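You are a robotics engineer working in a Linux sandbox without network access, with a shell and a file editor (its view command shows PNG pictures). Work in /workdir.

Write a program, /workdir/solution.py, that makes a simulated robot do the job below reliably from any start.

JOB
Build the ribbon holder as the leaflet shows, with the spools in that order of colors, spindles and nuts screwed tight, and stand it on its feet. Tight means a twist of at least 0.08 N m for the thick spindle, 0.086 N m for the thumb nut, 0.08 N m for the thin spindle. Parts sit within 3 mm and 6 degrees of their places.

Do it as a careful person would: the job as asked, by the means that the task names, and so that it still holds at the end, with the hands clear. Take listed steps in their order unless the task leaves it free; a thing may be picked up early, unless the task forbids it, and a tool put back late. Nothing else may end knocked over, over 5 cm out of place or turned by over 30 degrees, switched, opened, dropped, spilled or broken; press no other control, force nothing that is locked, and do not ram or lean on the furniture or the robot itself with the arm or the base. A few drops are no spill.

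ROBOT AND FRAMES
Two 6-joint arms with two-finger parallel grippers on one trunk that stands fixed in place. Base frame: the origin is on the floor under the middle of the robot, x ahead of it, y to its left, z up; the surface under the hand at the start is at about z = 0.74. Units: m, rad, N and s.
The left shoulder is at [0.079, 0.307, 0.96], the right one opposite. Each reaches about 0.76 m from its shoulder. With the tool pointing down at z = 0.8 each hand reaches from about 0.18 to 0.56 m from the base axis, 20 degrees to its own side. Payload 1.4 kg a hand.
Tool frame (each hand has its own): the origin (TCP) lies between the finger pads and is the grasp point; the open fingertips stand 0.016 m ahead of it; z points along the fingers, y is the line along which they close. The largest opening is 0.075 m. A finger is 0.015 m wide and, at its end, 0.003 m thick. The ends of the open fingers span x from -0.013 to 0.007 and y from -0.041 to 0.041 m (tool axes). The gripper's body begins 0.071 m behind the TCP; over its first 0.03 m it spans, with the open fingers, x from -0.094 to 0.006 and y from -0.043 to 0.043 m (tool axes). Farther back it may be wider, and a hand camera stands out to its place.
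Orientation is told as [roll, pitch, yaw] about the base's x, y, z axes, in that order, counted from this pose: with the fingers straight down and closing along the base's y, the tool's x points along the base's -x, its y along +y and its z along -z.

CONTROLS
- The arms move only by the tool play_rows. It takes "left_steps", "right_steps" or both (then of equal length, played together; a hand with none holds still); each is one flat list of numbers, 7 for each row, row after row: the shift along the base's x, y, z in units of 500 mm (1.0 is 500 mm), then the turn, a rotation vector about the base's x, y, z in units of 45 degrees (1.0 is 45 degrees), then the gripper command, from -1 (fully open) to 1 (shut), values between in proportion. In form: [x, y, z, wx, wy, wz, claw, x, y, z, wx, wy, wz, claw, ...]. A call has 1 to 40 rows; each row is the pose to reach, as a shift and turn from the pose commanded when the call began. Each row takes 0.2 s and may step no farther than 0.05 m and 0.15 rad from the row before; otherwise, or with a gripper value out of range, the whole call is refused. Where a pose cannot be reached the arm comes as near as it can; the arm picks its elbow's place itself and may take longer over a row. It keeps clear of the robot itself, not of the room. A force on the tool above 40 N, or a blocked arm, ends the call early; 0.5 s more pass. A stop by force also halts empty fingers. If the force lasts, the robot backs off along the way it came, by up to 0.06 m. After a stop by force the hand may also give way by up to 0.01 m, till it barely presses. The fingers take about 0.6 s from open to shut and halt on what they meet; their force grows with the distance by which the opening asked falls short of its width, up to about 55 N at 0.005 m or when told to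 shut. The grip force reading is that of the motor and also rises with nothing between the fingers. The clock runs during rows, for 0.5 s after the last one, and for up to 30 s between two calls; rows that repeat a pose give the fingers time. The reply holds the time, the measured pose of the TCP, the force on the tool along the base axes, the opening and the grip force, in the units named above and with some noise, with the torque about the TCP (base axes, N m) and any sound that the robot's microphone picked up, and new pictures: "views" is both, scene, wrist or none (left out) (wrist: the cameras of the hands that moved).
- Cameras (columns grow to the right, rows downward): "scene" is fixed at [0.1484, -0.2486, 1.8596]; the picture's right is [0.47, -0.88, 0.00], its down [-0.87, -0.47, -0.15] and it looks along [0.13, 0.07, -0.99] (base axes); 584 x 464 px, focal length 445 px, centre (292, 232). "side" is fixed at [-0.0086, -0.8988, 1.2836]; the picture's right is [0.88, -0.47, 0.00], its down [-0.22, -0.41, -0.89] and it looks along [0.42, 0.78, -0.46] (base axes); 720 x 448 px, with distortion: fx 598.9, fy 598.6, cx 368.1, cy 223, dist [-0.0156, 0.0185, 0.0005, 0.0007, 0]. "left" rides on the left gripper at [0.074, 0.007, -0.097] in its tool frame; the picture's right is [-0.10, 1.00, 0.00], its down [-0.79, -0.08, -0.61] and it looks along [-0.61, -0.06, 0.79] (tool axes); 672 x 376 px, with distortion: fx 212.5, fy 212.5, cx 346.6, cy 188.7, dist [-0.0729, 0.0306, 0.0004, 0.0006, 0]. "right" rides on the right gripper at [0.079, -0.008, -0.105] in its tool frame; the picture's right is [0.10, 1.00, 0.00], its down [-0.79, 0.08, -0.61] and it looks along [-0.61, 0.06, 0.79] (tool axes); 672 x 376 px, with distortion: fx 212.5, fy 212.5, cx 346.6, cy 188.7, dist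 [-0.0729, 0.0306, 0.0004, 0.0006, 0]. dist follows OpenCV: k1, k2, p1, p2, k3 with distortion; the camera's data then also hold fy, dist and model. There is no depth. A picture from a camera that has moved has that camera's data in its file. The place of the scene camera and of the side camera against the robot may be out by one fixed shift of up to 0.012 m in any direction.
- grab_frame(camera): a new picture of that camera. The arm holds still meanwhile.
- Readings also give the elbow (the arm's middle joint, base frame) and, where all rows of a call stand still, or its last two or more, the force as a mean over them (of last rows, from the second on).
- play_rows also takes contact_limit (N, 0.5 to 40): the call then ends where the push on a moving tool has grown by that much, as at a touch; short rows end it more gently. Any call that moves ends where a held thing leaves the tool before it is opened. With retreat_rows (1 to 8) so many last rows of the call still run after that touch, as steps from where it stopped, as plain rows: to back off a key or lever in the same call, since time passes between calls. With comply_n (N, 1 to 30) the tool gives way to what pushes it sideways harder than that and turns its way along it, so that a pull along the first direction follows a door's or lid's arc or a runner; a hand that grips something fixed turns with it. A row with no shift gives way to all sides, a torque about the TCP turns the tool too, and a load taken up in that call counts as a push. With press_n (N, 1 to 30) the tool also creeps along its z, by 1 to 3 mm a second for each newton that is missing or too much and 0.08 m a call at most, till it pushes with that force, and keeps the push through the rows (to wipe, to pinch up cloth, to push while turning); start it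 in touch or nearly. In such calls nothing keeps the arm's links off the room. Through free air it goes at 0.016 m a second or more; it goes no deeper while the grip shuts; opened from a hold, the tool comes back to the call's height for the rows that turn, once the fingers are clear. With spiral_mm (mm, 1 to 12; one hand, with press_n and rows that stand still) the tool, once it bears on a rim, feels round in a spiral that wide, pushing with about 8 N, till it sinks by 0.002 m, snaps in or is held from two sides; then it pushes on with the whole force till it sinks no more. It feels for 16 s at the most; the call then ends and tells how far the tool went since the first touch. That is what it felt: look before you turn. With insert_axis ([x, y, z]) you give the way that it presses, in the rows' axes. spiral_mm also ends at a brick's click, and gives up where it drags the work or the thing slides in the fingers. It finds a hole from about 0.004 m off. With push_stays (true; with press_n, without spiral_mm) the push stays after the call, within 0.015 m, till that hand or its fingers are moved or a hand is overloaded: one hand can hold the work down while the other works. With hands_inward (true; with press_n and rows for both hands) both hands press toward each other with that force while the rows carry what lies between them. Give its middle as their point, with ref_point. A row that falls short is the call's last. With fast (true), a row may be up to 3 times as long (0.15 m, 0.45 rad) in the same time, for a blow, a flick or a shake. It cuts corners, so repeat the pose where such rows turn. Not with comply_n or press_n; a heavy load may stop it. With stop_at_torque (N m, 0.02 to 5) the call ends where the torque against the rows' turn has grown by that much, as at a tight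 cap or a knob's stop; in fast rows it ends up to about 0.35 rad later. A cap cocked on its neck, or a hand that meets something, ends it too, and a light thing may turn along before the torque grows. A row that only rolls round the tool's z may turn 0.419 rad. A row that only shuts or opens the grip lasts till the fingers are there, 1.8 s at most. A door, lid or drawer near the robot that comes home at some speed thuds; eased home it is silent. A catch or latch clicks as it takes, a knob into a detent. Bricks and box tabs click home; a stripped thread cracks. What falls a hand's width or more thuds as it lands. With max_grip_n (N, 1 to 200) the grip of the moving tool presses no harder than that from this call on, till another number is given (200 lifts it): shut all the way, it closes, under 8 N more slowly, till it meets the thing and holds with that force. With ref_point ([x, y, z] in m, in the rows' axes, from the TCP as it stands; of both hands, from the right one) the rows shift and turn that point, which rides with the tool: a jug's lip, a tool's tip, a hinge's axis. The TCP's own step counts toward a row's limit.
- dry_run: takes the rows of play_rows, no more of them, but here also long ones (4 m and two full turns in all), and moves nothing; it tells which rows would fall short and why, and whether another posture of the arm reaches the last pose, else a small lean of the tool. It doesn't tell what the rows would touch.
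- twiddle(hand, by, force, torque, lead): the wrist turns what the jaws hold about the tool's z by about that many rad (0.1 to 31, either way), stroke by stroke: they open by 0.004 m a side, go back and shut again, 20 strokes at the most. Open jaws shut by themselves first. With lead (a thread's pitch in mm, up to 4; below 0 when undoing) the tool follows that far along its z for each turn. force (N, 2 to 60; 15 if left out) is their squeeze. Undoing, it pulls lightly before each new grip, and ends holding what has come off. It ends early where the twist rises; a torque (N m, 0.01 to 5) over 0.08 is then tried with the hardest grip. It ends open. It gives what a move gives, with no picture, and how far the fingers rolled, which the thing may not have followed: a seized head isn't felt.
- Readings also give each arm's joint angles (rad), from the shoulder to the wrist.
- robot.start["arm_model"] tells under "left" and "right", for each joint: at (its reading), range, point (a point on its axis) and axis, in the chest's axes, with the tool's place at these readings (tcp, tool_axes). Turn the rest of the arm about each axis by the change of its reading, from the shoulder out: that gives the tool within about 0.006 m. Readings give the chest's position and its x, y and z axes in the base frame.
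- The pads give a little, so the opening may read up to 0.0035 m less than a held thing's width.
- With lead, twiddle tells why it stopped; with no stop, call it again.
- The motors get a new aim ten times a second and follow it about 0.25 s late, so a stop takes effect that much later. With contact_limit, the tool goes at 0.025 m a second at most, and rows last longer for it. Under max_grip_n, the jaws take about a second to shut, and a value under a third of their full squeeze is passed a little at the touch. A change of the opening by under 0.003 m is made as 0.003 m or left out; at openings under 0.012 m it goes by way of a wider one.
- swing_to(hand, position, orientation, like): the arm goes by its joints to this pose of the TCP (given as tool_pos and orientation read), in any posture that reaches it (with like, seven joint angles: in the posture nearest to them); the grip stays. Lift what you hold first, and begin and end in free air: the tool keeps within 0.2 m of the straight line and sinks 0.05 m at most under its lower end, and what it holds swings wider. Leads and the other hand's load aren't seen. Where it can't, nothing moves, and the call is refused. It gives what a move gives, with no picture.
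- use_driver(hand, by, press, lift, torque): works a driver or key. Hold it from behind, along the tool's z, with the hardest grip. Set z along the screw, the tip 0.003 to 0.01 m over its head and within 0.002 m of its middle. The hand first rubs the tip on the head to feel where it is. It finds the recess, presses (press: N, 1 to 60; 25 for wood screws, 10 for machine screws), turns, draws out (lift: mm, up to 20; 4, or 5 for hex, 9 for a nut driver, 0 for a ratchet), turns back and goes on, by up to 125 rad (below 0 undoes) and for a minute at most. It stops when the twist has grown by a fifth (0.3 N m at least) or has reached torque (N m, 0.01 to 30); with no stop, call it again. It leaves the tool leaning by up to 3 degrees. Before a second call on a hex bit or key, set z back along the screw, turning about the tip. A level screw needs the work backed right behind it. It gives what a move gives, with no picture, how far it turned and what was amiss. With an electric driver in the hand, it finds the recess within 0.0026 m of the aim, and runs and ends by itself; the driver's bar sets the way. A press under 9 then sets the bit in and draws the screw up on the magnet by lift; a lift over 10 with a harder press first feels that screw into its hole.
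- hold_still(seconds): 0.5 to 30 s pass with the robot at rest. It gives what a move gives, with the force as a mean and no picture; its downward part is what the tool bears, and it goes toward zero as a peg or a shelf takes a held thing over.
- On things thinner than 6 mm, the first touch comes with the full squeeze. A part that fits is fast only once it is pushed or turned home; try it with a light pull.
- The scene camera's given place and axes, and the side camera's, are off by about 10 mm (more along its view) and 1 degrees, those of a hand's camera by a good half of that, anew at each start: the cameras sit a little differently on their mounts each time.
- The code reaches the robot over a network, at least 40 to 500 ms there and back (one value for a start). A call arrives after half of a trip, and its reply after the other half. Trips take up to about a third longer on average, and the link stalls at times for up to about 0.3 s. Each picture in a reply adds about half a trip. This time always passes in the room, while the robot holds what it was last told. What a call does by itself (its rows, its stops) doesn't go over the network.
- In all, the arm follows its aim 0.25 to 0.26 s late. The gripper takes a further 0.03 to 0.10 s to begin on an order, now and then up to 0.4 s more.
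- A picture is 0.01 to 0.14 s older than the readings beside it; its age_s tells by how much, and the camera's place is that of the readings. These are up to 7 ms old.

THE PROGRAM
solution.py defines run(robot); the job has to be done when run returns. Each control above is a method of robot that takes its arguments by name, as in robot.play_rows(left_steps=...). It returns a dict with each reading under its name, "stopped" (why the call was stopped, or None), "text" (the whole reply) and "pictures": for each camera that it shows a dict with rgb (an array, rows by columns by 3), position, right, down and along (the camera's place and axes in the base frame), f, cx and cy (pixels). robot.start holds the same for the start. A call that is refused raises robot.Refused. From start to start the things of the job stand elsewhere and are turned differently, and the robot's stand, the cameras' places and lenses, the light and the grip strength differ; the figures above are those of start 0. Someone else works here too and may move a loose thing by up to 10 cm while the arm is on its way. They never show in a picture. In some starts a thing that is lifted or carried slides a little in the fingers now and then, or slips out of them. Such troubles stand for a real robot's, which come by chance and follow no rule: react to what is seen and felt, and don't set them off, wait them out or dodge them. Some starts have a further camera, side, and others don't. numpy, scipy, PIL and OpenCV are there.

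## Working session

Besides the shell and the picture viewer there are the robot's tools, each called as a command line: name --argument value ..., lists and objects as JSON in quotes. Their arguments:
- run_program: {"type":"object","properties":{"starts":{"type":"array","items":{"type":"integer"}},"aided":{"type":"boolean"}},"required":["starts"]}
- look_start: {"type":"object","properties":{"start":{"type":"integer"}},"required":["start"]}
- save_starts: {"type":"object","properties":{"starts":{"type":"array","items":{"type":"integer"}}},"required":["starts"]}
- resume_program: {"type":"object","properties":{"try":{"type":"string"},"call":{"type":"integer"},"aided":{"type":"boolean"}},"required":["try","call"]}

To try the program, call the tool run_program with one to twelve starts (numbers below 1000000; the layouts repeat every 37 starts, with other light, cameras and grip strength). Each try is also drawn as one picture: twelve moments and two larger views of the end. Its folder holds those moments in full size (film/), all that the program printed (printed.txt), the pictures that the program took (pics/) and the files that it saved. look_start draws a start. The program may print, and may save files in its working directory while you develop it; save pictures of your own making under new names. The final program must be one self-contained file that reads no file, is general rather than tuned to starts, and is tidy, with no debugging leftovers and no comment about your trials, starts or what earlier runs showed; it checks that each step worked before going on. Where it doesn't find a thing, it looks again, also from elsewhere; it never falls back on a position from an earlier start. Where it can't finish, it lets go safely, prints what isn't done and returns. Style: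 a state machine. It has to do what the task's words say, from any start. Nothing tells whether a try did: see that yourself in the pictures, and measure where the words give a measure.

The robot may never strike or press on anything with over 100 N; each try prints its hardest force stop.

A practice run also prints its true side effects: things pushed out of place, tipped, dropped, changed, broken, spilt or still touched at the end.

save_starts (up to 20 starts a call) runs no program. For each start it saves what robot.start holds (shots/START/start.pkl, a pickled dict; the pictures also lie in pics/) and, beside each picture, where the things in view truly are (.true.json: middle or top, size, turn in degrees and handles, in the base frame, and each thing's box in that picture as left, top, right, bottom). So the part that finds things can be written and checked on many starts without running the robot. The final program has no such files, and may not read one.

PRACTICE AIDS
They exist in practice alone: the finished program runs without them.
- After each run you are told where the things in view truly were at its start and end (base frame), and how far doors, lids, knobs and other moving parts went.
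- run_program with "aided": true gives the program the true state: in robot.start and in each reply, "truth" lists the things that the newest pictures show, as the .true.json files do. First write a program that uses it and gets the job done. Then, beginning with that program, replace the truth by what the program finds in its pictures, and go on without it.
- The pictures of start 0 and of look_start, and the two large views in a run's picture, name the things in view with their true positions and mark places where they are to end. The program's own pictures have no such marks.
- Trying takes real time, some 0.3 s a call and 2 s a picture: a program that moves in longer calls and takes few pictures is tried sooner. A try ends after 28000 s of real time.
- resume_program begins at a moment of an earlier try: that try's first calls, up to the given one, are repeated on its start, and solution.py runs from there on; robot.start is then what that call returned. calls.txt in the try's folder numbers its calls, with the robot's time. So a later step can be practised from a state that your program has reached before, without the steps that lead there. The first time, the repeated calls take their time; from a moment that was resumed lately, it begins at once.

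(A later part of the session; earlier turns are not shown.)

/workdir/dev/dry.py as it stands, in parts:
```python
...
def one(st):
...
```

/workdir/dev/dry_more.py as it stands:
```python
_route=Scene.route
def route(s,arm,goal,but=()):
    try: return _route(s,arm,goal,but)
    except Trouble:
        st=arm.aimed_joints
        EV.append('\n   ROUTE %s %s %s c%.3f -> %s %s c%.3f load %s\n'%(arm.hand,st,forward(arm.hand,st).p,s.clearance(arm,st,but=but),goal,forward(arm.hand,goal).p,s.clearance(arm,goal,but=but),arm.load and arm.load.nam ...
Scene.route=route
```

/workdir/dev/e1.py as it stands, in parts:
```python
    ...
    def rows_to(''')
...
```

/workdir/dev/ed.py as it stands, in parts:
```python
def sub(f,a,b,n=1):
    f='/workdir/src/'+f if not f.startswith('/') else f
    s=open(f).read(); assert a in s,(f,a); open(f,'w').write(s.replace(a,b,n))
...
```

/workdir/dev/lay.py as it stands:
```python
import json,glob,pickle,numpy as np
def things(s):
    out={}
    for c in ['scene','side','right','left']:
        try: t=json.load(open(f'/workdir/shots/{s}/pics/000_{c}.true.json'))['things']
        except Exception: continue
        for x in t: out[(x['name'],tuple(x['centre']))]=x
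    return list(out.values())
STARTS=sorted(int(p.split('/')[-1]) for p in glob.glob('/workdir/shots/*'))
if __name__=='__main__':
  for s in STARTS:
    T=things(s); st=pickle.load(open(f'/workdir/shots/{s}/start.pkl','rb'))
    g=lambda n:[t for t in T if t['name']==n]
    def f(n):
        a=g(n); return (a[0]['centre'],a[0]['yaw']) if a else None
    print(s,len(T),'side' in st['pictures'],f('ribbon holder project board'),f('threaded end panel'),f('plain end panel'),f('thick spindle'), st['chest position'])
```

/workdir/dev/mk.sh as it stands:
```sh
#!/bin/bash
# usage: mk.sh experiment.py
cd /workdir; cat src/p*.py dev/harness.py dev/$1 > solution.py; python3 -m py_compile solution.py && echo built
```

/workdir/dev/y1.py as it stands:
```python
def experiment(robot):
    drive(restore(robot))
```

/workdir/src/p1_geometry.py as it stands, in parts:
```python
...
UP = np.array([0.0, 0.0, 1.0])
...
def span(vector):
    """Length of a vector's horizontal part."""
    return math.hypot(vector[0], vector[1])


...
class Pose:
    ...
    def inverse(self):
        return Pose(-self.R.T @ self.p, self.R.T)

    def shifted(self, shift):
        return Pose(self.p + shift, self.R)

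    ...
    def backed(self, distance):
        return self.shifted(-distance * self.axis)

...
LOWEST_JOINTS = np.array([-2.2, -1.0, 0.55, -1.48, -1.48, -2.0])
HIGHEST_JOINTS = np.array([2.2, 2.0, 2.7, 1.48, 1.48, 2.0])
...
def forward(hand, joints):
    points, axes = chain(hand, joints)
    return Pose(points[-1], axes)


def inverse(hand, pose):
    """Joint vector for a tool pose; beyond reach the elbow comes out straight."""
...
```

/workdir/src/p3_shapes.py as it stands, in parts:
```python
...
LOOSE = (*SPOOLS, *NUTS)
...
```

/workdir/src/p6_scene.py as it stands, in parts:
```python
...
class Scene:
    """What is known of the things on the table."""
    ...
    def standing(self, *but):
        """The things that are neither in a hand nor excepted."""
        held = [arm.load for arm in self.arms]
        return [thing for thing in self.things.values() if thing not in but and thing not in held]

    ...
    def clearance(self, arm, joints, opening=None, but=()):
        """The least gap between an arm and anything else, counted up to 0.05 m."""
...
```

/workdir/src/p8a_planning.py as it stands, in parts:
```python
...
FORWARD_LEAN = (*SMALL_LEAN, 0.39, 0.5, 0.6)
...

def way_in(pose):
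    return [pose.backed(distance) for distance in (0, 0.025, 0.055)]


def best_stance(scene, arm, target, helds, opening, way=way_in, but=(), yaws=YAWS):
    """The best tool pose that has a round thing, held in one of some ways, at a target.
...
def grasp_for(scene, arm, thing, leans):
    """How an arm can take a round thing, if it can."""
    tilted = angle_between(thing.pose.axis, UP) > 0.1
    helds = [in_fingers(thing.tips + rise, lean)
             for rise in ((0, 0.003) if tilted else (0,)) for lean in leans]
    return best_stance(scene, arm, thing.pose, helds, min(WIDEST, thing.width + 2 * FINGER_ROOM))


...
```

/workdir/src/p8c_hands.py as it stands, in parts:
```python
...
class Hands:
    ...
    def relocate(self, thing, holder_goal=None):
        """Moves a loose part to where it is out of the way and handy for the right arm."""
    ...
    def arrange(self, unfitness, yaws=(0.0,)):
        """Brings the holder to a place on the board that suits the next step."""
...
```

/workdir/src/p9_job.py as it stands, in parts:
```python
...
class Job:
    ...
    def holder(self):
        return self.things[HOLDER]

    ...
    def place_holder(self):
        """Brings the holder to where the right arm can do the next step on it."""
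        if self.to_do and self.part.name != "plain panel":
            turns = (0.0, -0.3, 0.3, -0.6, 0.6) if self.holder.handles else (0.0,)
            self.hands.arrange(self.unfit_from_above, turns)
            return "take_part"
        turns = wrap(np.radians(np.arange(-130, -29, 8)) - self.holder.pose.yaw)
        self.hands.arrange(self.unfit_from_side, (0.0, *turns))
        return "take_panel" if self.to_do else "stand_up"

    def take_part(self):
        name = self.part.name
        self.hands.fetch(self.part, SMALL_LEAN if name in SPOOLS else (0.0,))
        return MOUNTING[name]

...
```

```bash
cd /workdir/dev; cat harness.py; cat dry.py
```

```text
# ---- dev harness ----
import pickle as _pk, time as _time, os as _os, sys as _sys, traceback as _tb, glob as _glob
np.set_printoptions(suppress=True, linewidth=220, precision=4)
class Recorder:
    def __init__(s, robot):
        s._r = robot; s.start = robot.start; s.Refused = robot.Refused; s.n = 0
        s._f = open('log.pkl', 'wb'); s._dump('start', {}, robot.start); s.last_truth = robot.start.get('truth')
    def _dump(s, name, k, r):
        _pk.dump((name, k, r), s._f); s._f.flush()
    def __getattr__(s, name):
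        if name.startswith('_'): raise AttributeError(name)
        def f(**k):
            s.n += 1
            try: r = getattr(s._r, name)(**k)
            except s.Refused as e:
                s._dump(name, k, {'refused': str(e)}); raise
            s._dump(name, k, r); s.last_truth = r.get('truth') or s.last_truth
            e = extra(r) if name != 'dry_run' else None
            if e and _J: log('   [%d] SAYS' % _J[0].callno(), e)
            return r
        return f
_LOGF = []; _J = []
def log(*a):
    if not _LOGF: _LOGF.append(open('notes.txt', 'w'))
    print(*a, file=_LOGF[0], flush=True)
def mm(v): return np.round(np.asarray(v) * 1000, 1)
def deg(v): return np.round(np.degrees(v), 1)
def extra(r):
    keys = ('time_s', 'left', 'right_', 'chest', 'right joints')
    return [l[:200] for l in r['text'].split('\n') if l and not l.startswith(keys) and not any(w in l for w in _DULL)]
_DULL = ('rows played', 'Picture', 'picture')
Job.callno = lambda s: getattr(s, '_base', 0) + s.link.robot.n
def _key(r): return '%07.1f_%.3f_%.3f' % (r['time_s'], r['right_tool_pos'][0], r['left_tool_pos'][1])
def _P(p): return None if p is None else (p.p, p.R)
def snapshot(job):
    return dict(n=job.callno(), state=job.state, to_do=list(job.to_do), more={k: getattr(job, k) for k in ('tight', 'failed', 'threading')}, reply={k: v for k, v in job.link.reply.items() if k != 'pictures'},
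        board=_P(job.scene.board.pose), things={n: _P(t.pose) for n, t in job.things.items()},
        arms=[dict(errors=a.errors, mount=_P(a.mount), given=_P(a.given_mount), aim=_P(a.aim), known=a.aim_known, claw=a.claw, load=a.load and a.load.name, held=_P(a.held), origin=_P(a.origin)) for a in job.arms])
def checkpoint(job, tag=''):
    _os.makedirs('ck', exist_ok=True); d = snapshot(job)
    _pk.dump(d, open('ck/%04d_%s_%s.pkl' % (d['n'], job.state, _key(d['reply'])), 'wb'))
    log('=== call', d['n'], 'time', d['reply']['time_s'], 'cpu %.0f' % _time.process_time(), 'NEXT', job.state, job.to_do[:1])
def make_part(n):
    return make_spool(n, SPOOLS[n][1]) if n in SPOOLS else make_nut(n) if n in NUTS else make_rod(n) if n in HOLE else make_panel(n)
class _Stub:
    def __init__(s, r): s.start = dict(r, pictures={h: dict(right=(1,0,0), down=(0,1,0), along=(0,0,1), position=(0,0,0)) for h in ('left', 'right')})
def rebuild(d):
    Q = lambda x: None if x is None else Pose(*x)
    job = Job(_Stub(d['reply'])); job._base = d['n']; job.state = d['state']; job.to_do = list(d['to_do'])
    job.scene.board = make_board(Q(d['board'])); job.__dict__.update(d.get('more', {}))
    for n, p in d['things'].items(): job.things[n] = make_part(n); job.things[n].pose = Q(p)
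    for n in ORDER:
        if n not in job.to_do: mount(job.holder, make_part(n), SEATS[n])
    for a, e in zip(job.arms, d['arms']):
        a.errors, a.mount, a.given_mount, a.aim, a.aim_known, a.claw, a.held = e['errors'], Q(e['mount']), Q(e['given']), Q(e['aim']), e['known'], e['claw'], Q(e['held'])
        a.origin = Q(e.get('origin'))
        a.load = job.things[e['load']] if e['load'] else None
    return job
def restore(robot):
    if robot.start.get('time_s') == 0: job = Job(robot)
    else:
        found = sorted(_glob.glob('/workdir/runs/*/ck/*_%s.pkl' % _key(robot.start)))
        path, n = (found[-1], None) if found else open('/workdir/dev/resume.txt').read().split()
        job = rebuild(_pk.load(open(path, 'rb'))); job.link.robot = robot; job.link.reply = robot.start
        if n:
            job._base = int(n)
            for a in job.arms: a.lose_aim(); a.claw = 1.0 if a.reading('grasp_force') > 8 else 1 - 2 * min(a.opening, WIDEST) / WIDEST
        log('RESUMED', path, job._base)
    _J[:] = [job]; return job
def truths(job, names=None):
    out = []
    for t in job.link.robot.last_truth or []:
        if not names or any(n in t['name'] for n in names): out.append('%s %s y%s t%s' % (t['name'][:9], np.round(np.array(t['centre']) * 1000).astype(int), t['yaw'], t.get('tilt')))
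    return ' | '.join(out)
def pstr(p): return '%s yaw %.1f tilt %s' % (mm(p.p), deg(p.yaw), deg(turn_vector(turn_between(UP * np.sign(p.axis[2] + 1e-9), p.axis)))[:2])
def state(job, arm, tag, names=None):
    r = job.link.reply
    log('  [%d]' % job.callno(), tag, 't', r['time_s'], pstr(arm.pose), 'roll', deg(arm.joints[5]), 'aim-p', mm(arm.aim.p - read_pose(r, arm.hand).p), 'open', mm(arm.opening), 'F', arm.reading('wrist_force'), 'Mz', arm.reading('moment')[2])
    if names:
        if 'truth' not in r: job.link.robot.grab_frame(camera=arm.hand)
        log('       ', truths(job, names))
def _after(cls, name, fn):
    old = getattr(cls, name)
    def new(s, *a, **k):
        out = old(s, *a, **k); fn(s, out, *a, **k); return out
    setattr(cls, name, new)
def _tn(n): return ['spool'] if n in SPOOLS else ['nut'] if n in NUTS else [n[:5]]
def _near(job, thing):
    T = [t for t in job.link.robot.last_truth or [] if _tn(thing.name)[0] in t['name']]
    if not T: return ''
    t = min(T, key=lambda t: span(np.array(t['centre']) - thing.pose.p)); return 'TRUE %s y%s t%s' % (np.round(np.array(t['centre']) * 1000).astype(int), t['yaw'], t.get('tilt'))
_MET = []
_fit0 = fit
def fit(*a, **k):
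    out = _fit0(*a, **k); _MET.append('%.2f/%d' % out[1:]); return out
def _met():
    s = ' '.join(_MET[-3:]); _MET.clear(); return s
_after(Eyes, 'locate', lambda s, o, t, v: log('  [%d] locate' % _J[0].callno(), v.arm.hand[0], t.name, o, pstr(t.pose), '' if t.name in SPOOLS else _met(), _near(_J[0], t)))
_after(Eyes, 'gauge', lambda s, o, a, v: log('  [%d] gauge' % _J[0].callno(), a.load.name, mm(a.held.p), 'axis', a.held.axis, _met()))
_after(Eyes, 'watch', lambda s, o, a, v: log('  [%d] watch' % _J[0].callno(), pstr(o), 'off', mm(o.p - (a.pose @ a.held).p), _met(), truths(_J[0], ['panel'])))
_after(Eyes, 'height_over', lambda s, o, t, *a: log('  [%d] height' % _J[0].callno(), t.name, None if o is None else mm(o), _met()))
_after(Eyes, 'lift_of_holder', lambda s, o, *r: log('  [%d] lift' % _J[0].callno(), o and mm(o), _met()))
_after(Job, 'complain', lambda s, o, t: log('!!! [%d] TROUBLE' % s.callno(), s.state, s.to_do[:1], t))
_after(Hands, 'sink', lambda s, o, t, d: s.right.load.name == 'plain panel' and log('  [%d] sink' % _J[0].callno(), mm(o), mm(s.right.pose.p - t.p)))
_after(Hands, 'peck', lambda s, o, t, spot, *a: log('  [%d] peck' % _J[0].callno(), mm(spot)[:2], 'sunk', mm(o[0]), 'landed', mm(o[1])[:2], 'drift', mm(s.drift)[:2]))
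_after(Eyes, 'sight_studs', lambda s, o, a, h, *k: log('  [%d] studs' % _J[0].callno(), pstr(o[1]), 'vs', mm(o[1].p - h.pose((0, 0, BODY + STUD))), 'eye', mm(o[0].camera.p - o[1].p), _met()))
_after(Eyes, 'refine', lambda s, o, t, v: log('  [%d] refine' % _J[0].callno(), o, pstr(t.pose), _met()))
_cal0 = calibrate
def calibrate(*a):
    o = _cal0(*a); log('calibrated miss %.2f' % o[1], len(o[0]), [np.round(x.errors[0], 3).tolist() for x in a[0]]); return o
_after(Arm, 'grip', lambda s, o, t, f: state(_J[0], s, 'grip ' + s.hand[0] + ' ' + t.name))
_after(Arm, 'let_go', lambda s, o, r: state(_J[0], s, 'let go'))
_after(Arm, 'settle', lambda s, o, g, *a: log('  [%d] settled' % _J[0].callno(), mm(s.pose.p - g.p), deg(turn_vector(s.pose.R @ g.R.T))))
_after(Hands, 'stroke', lambda s, o, *a, **k: state(_J[0], s.right, 'stroke %s' % o))
_after(Hands, 'ease', lambda s, o, *a, **k: k and log('       ', truths(_J[0], ['thread', _J[0].to_do[0][:4].strip()])))
_after(Hands, 'drag', lambda s, o, a, t, g, *k: log('  [%d] dragged' % _J[0].callno(), t.name, pstr(g), 'guess', pstr(t.pose)))
_after(Hands, 'lead', lambda s, o, a, t, g, *k: log('  [%d] led to' % _J[0].callno(), pstr(g), 'guess', pstr(s.holder.pose)))
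def drive(job, until=lambda job: False):
    while job.state != 'done' and not until(job):
        if hasattr(job, 'step'): job.step()
        else: job.state = getattr(job, job.state)()
        if job.scene.board: checkpoint(job)
def run(robot):
    try: experiment(Recorder(robot))
    except Exception as e:
        log(_tb.format_exc()); print('EXC', repr(e)[:200])
# kinematic dry run of the whole job on the true layouts
import os,sys; os.environ['OPENBLAS_NUM_THREADS']='1'
import types,glob,pickle,time,traceback
for f in sorted(glob.glob('/workdir/src/p*.py')): exec(compile(open(f).read(),f,'exec'))
import lay
np.set_printoptions(suppress=True, linewidth=200, precision=3)
HAND=np.vstack([PALM.corners,FINGER+(0,0.03,0),FINGER*(1,-1,1)-(0,0.03,0)])
class Fake:
    class Refused(Exception): pass
    def __init__(s):
        s.cmd={h:forward(h,RESTING+(0.5*np.sign(ROOT[h][1]),0,0,0,0,0)) for h in ROOT};s.w={h:0.075 for h in ROOT};s.t=0;s.n=0;s.want=0;s.pics=0;s.strokes=0;s.worst=9;s.body=9
        s.start=s.reply();s.start['pictures']={}
        for h in ROOT:
            a=np.array([-0.61,0,0.79]);a/=np.linalg.norm(a);r=np.array([0,1.,0]);c=s.cmd[h]@Pose((0.083,-0.005,-0.1),np.column_stack([r,np.cross(a,r),a]))
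            s.start['pictures'][h]=dict(position=c.p,right=c.R[:,0],down=c.R[:,1],along=c.R[:,2])
    def reply(s,stopped=None):
        r=dict(stopped=stopped,text='',time_s=s.t)
        for h,p in s.cmd.items(): r.update({h+'_tool_pos':p.p,h+'_orientation':Rotation.from_matrix(p.R@TOOL_DOWN.T).as_euler('xyz'),h+'_gripper_width':s.w[h],h+'_wrist_force':np.zeros(3),h+'_moment':np.zeros(3)})
        return r
    def dry_run(s,**k):
        h=list(k)[0].split('_')[0];r=np.reshape(k[h+'_steps'],(-1,7))[-1];b=s.cmd[h];q=Pose(b.p+r[:3]*0.5,turn(r[3:6]*np.pi/4)@b.R);hub=q(-HUB_TO_TCP);cam=q((0.083,0,-0.1));s.n+=1
        return dict(text='last pose' if hub[0]<np.interp(hub[2],(0.97,1.0),(0.228,0.205)) or (cam[0]<0.14 and cam[2]>0.9) else '')
    def play_rows(s,fast=False,**k):
        stopped=None
        for h in ROOT:
            if h+'_steps' in k:
                rows=np.reshape(k[h+'_steps'],(-1,7));b=p=s.cmd[h]
                if len(rows)>40: raise RuntimeError('too many rows %d'%len(rows))
                if 'stop_at_torque' in k:
                    s.strokes+=1
                    if s.strokes>2: rows=rows[:3];stopped='the twist grew'
                for r in rows:
                    q=Pose(b.p+r[:3]*0.5,turn(r[3:6]*np.pi/4)@b.R);m=3 if fast else 1
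                    d=np.linalg.norm(q.p-p.p),np.linalg.norm(turn_vector(q.R@p.R.T))
                    if d[0]>0.05*m or d[1]>0.15*m: raise RuntimeError('row too long %s'%(d,))
                    s.worst=min(s.worst,joint_room(inverse(h,q)));p=q
                    if q.p[0]<0.3: s.body=min(s.body,TRUNK.distance(q(HAND)).min())
                s.cmd[h]=p;s.w[h]=s.want if r[6]>0.99 else (1-r[6])/2*0.075;s.t+=0.2*len(rows)+0.8
        s.n+=1;s.pics+='views' in k
        return s.reply(stopped)
Hands.feel_rim=lambda s,t,d:t
_g=Arm.grip
def grip(s,t,f): s.link.robot.want=t.width;_g(s,t,f)
Arm.grip=grip;Arm.look=lambda s:types.SimpleNamespace(camera=s.pose@s.mount)
Eyes.locate=lambda s,t,v:True;Eyes.gauge=lambda *a:None;Eyes.height_over=lambda s,t,h,*a:s.find(h) and 0.0;Eyes.lift_of_holder=lambda *a:0.01;Eyes.watch=lambda s,a,v:a.pose@a.held;Eyes.refine=lambda *a:True;fit=lambda t,v,p,*a,**k:(p,1,50);mm=lambda v:np.round(np.asarray(v)*1000);log=lambda *a:0;pstr=str
exec(open('/workdir/dev/dry_more.py').read())
EV=[]
def note(cls,name,fn):
    old=getattr(cls,name)
    def new(s,*a,**k): o=old(s,*a,**k);EV.append(fn(s,*a));return o
    setattr(cls,name,new)
note(Hands,'put_aside',lambda s,a,*k:a.hand[0].upper())
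note(Hands,'drag',lambda s,a,t,g,*k:'drag-%s(%.2f,%.2f)'%(t.name[:3],*g.p[:2]));note(Hands,'lead',lambda s,a,t,g,*k:a.hand[0]+'-lead(%.2f,%.2f,%d)'%(*g.p[:2],np.degrees(g.yaw)))
def one(st):
    T=lay.things(st);g=lambda n:[t for t in T if t['name']==n];b=(g('ribbon holder project board') or [dict(centre=np.array(g('threaded end panel')[0]['centre'])+0.015*heading(np.radians(g('threaded end panel')[0]['yaw']+90)),yaw=g('threaded end panel')[0]['yaw'])])[0];rob=Fake();job=Job(rob);rng=np.random.default_rng(st)
    for a in job.arms: a.errors=np.zeros((3,6));a.errors[0]=rng.normal(0,0.02,6)
    B=Pose((*b['centre'][:2],BOARD),about(2,np.radians(b['yaw']+90)));job.scene.board=make_board(B)
    th=[make_panel(HOLDER,B@Pose((-0.015,0,PANEL))),make_panel('plain panel',B@RACKED)]+[make_rod(n,B@Pose((RACK_X,y,RACK_TOP))) for n,y in RACK_Y.items()]
    def pose(t,h):
        c=np.array(t['centre']);loc=B.inverse()(c);k=np.argmin(BOARD_HALF-abs(loc[:2]));out=np.eye(3)[k]*np.sign(loc[k])
        R=turn(np.cross(UP,B.R@out)*np.radians(min(t.get('tilt',0),45)));return Pose(c+R[:,2]*h/2,R)
    for kind,size in(('broad ribbon spool',BROAD),('narrow ribbon spool',NARROW)):
        names=[n for n in SPOOLS if SPOOLS[n][1] is size];rng.shuffle(names)
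        th+=[make_spool(n,size,pose(t,size[4])) for n,t in zip(names,g(kind))]
    th+=[make_nut(n,pose(t,0.016)) for n,t in zip(NUTS,g('thumb nut'))]
    job.things.update({t.name:t for t in th});job.to_do=[n for n in ORDER if n in job.things];job.state='place_holder';EV.clear();t0=time.process_time();err=''
    try:
        while job.state not in('done',STOP):
            if job.state=='take_part': rob.strokes=0
            job.state=getattr(job,job.state)()
    except Exception as e:
        err='FAIL %s %s %r'%(job.state,job.to_do[:1],e)
        if V: traceback.print_exc()
    print(st,'t %d calls %d pics %d cpu %d room %.2f body %.3f'%(rob.t,rob.n,rob.pics,time.process_time()-t0,rob.worst,rob.body),''.join(e if len(e)==1 else ' '+e+' ' for e in EV),err,flush=True)
    return job
STOP=os.environ.get('STOP','');V=len(sys.argv)==2
if __name__=='__main__':
    for st in [int(a) for a in sys.argv[1:]] or lay.STARTS: one(st)
```

```bash
cd /workdir/dev; cat dry_more.py; cat > dbg1.py <<'EOF'
import sys; sys.argv=['x','1','1']
exec(open('dry.py').read().split("if __name__")[0])
_r=Scene.route
def route(s,arm,goal,but=()):
    try: return _r(s,arm,goal,but)
    except Trouble:
        pickle.dump(None,open('/tmp/x.pkl','wb'))
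        print('things',{n:(t.pose.p,round(np.degrees(t.pose.yaw))) for n,t in s.things.items()})
        pose=forward(arm.hand,goal)
        for back,rise in ((0,0.02),(0,0.04),(0,0.09),(0,0.15),(0.035,0.02)):
            j=inverse(arm.hand,pose.backed(back).shifted(rise*UP)).clip(LOWEST_JOINTS,HIGHEST_JOINTS)
            print(back,rise,j,[round(s.clearance(arm,r),3) for r in arm.rows_to(goal,j,0.02)])
        raise
Scene.route=route
one(1)
EOF
timeout 500 python3 dbg1.py; cat /tmp/d1.txt /tmp/d2.txt | cut -c1-260
```

```text
_route=Scene.route
def route(s,arm,goal,but=()):
    try: return _route(s,arm,goal,but)
    except Trouble:
        st=arm.aimed_joints
        EV.append('\n   ROUTE %s %s %s c%.3f -> %s %s c%.3f load %s\n'%(arm.hand,st,forward(arm.hand,st).p,s.clearance(arm,st,but=but),goal,forward(arm.hand,goal).p,s.clearance(arm,goal,but=but),arm.load and arm.load.name));raise
Scene.route=route
things {'threaded panel': (array([ 0.411, -0.158,  0.761]), -150), 'nut 2': (array([ 0.672, -0.141,  0.765]), 0)}
0 0.02 [ 0.263  0.855  1.319  0.193 -0.007 -0.018] [0.002, -0.008]
0 0.04 [ 0.263  0.826  1.287  0.254 -0.007 -0.018] [-0.001, -0.012, -0.012]
0 0.09 [ 0.263  0.777  1.171  0.419 -0.007 -0.018] [-0.006, -0.01, -0.009, -0.0, 0.018]
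0 0.15 [ 0.263  0.771  0.944  0.653 -0.007 -0.018] [-0.006, -0.006, -0.004, 0.002, 0.021, 0.04, 0.043, 0.05]
0.035 0.02 [ 0.262  0.722  1.45   0.194 -0.007 -0.018] [-0.004, -0.019, -0.027]
1 t 1122 calls 442 pics 68 cpu 59 room -0.00 body 9.000 R drag-thr(0.40,-0.17) LLLRL r-lead(0.49,0.02,-98)  r-lead(0.43,-0.16,-132)  r-lead(0.41,-0.16,-149)  
   ROUTE right [ 0.583  0.392  1.512  1.213 -0.001 -1.534] [ 0.398 -0.13   0.94 ] c0.030 -> [ 0.263  0.887  1.344  0.135 -0.007 -0.018] [ 0.631 -0.146  0.821] c0.012 load None
  FAIL take_part ['nut 2'] Trouble('there is no clear way for the right arm')
0 t 1207 calls 484 pics 76 cpu 70 room -0.04 body 0.063  drag-thr(0.40,-0.19) LLLL r-lead(0.49,-0.01,-98)  r-lead(0.34,-0.08,-97)  r-lead(0.49,-0.01,-97)  
1 t 1122 calls 442 pics 68 cpu 58 room -0.00 body 9.000 R drag-thr(0.40,-0.17) LLLRL r-lead(0.49,0.02,-98)  r-lead(0.43,-0.16,-132)  r-lead(0.41,-0.16,-149)  
   ROUTE right [ 0.583  0.392  1.512  1.213 -0.001 -1.534] [ 0.398 -0.13   0.94 ] c0.030 -> [ 0.263  0.887  1.344  0.135 -0.007 -0.018] [ 0.631 -0.146  0.821] c0.012 load None
  FAIL take_part ['nut 2'] Trouble('there is no clear way for the right arm')
2 t 1369 calls 532 pics 82 cpu 77 room 0.00 body 0.073 R drag-thr(0.35,-0.11) LLLLLLLL r-lead(0.48,0.01,-98)  r-lead(0.38,-0.09,-132)  r-lead(0.48,0.01,-97)  
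3 t 1337 calls 541 pics 80 cpu 81 room -0.01 body 0.050  drag-thr(0.35,-0.05) LLLLLLL r-lead(0.46,0.06,-90)  r-lead(0.37,-0.06,-124) R r-lead(0.51,-0.00,-98)  
19 t 1352 calls 532 pics 81 cpu 90 room 0.03 body 9.000 R drag-thr(0.38,-0.16) LLLLRLL r-lead(0.49,0.02,-98)  r-lead(0.41,-0.18,-132)  r-lead(0.56,-0.15,-114)  
20 t 1327 calls 547 pics 81 cpu 94 room -0.03 body 0.032 R drag-thr(0.34,-0.09) LLLLLL r-lead(0.40,0.10,-82)  r-lead(0.31,-0.02,-116) R r-lead(0.40,0.10,-81)  
21 t 1367 calls 542 pics 82 cpu 94 room 0.07 body 0.047 R drag-thr(0.37,-0.12) LLLLLLL r-lead(0.45,0.06,-89)  r-lead(0.33,-0.08,-89) R r-lead(0.45,0.06,-89)  
```

```bash
cd /workdir/dev; cat ed.py; cat > e1.py <<'EOF'
from ed import *
sub('p8a_planning.py','''def way_in(pose):
    return [pose.backed(distance) for distance in (0, 0.025, 0.055)]
''','''def way_in(pose):
    """A leaning hand also needs room above, to come down past what it reaches under."""
    poses = [pose.backed(distance) for distance in (0, 0.025, 0.055)]
    return poses + [poses[-1].shifted(0.05 * span(pose.axis) * UP)]
''')
sub('p9_job.py','''            self.hands.arrange(self.unfit_from_above, turns)
            return "take_part"
''','''            self.hands.arrange(self.unfit_from_above, turns)
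            return "take_part" if self.holder.handles else "gather"
''')
sub('p9_job.py','''    def take_part(self):
''','''    def gather(self):
        """Brings in the loose parts that are awkward to get at, while the holder is still low."""
        for thing in self.scene.standing():
            if thing.name in LOOSE and not any(grasp_for(self.scene, arm, thing, FORWARD_LEAN[:4]) for arm in self.arms):
                self.hands.relocate(thing)
        return "take_part"

    def take_part(self):
''')
EOF
python3 e1.py; pkill -f dry.py; pkill -f dryall; cat /tmp/d1.txt /tmp/d2.txt | cut -c1-260 | tail -12; (python3 dry.py 1 7 > /tmp/d1.txt 2>&1 & python3 dry.py 32 24 > /tmp/d2.txt 2>&1; wait); cat /tmp/d1.txt /tmp/d2.txt
```

```text
def sub(f,a,b,n=1):
    f='/workdir/src/'+f if not f.startswith('/') else f
    s=open(f).read(); assert a in s,(f,a); open(f,'w').write(s.replace(a,b,n))
def between(f,a,b,new):
    f='/workdir/src/'+f if not f.startswith('/') else f
    s=open(f).read(); i=s.index(a); j=s.index(b,i+1) if b else len(s); open(f,'w').write(s[:i]+new+s[j:])
0 t 1207 calls 484 pics 76 cpu 70 room -0.04 body 0.063  drag-thr(0.40,-0.19) LLLL r-lead(0.49,-0.01,-98)  r-lead(0.34,-0.08,-97)  r-lead(0.49,-0.01,-97)  
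1 t 1122 calls 442 pics 68 cpu 58 room -0.00 body 9.000 R drag-thr(0.40,-0.17) LLLRL r-lead(0.49,0.02,-98)  r-lead(0.43,-0.16,-132)  r-lead(0.41,-0.16,-149)  
   ROUTE right [ 0.583  0.392  1.512  1.213 -0.001 -1.534] [ 0.398 -0.13   0.94 ] c0.030 -> [ 0.263  0.887  1.344  0.135 -0.007 -0.018] [ 0.631 -0.146  0.821] c0.012 load None
  FAIL take_part ['nut 2'] Trouble('there is no clear way for the right arm')
2 t 1369 calls 532 pics 82 cpu 77 room 0.00 body 0.073 R drag-thr(0.35,-0.11) LLLLLLLL r-lead(0.48,0.01,-98)  r-lead(0.38,-0.09,-132)  r-lead(0.48,0.01,-97)  
3 t 1337 calls 541 pics 80 cpu 81 room -0.01 body 0.050  drag-thr(0.35,-0.05) LLLLLLL r-lead(0.46,0.06,-90)  r-lead(0.37,-0.06,-124) R r-lead(0.51,-0.00,-98)  
19 t 1352 calls 532 pics 81 cpu 90 room 0.03 body 9.000 R drag-thr(0.38,-0.16) LLLLRLL r-lead(0.49,0.02,-98)  r-lead(0.41,-0.18,-132)  r-lead(0.56,-0.15,-114)  
20 t 1327 calls 547 pics 81 cpu 94 room -0.03 body 0.032 R drag-thr(0.34,-0.09) LLLLLL r-lead(0.40,0.10,-82)  r-lead(0.31,-0.02,-116) R r-lead(0.40,0.10,-81)  
21 t 1367 calls 542 pics 82 cpu 94 room 0.07 body 0.047 R drag-thr(0.37,-0.12) LLLLLLL r-lead(0.45,0.06,-89)  r-lead(0.33,-0.08,-89) R r-lead(0.45,0.06,-89)  
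1 t 1316 calls 522 pics 81 cpu 80 room -0.00 body 9.000 R drag-thr(0.40,-0.17) RRLLLL r-lead(0.49,0.02,-98)  r-lead(0.43,-0.16,-132)  r-lead(0.41,-0.16,-149)  r-lead(0.56,-0.13,-114)  
7 t 1311 calls 566 pics 80 cpu 69 room -0.03 body 0.006  drag-thr(0.35,-0.09) LLLLLLL r-lead(0.48,0.00,-98)  r-lead(0.36,-0.07,-132) R r-lead(0.49,0.00,-98)  
32 t 1196 calls 489 pics 76 cpu 86 room -0.04 body 0.009 RLLLR r-lead(0.49,0.00,-97)  r-lead(0.34,-0.07,-97)  r-lead(0.49,-0.01,-97)  
24 t 95 calls 55 pics 5 cpu 17 room 0.05 body 0.009  drag-thr(0.26,-0.03) LL FAIL gather ['thick'] Trouble('neither hand can get at the nut 1')
```

```bash
cd /workdir/dev; ./mk.sh y1.py; cp -r /workdir/src /workdir/dev/src_037; (nice -n 19 python3 dry.py 4 5 8 10 11 18 22 23 25 26 28 29 30 33 34 35 36 55 > /tmp/d1.txt 2>&1 &)
```

```text
built
```

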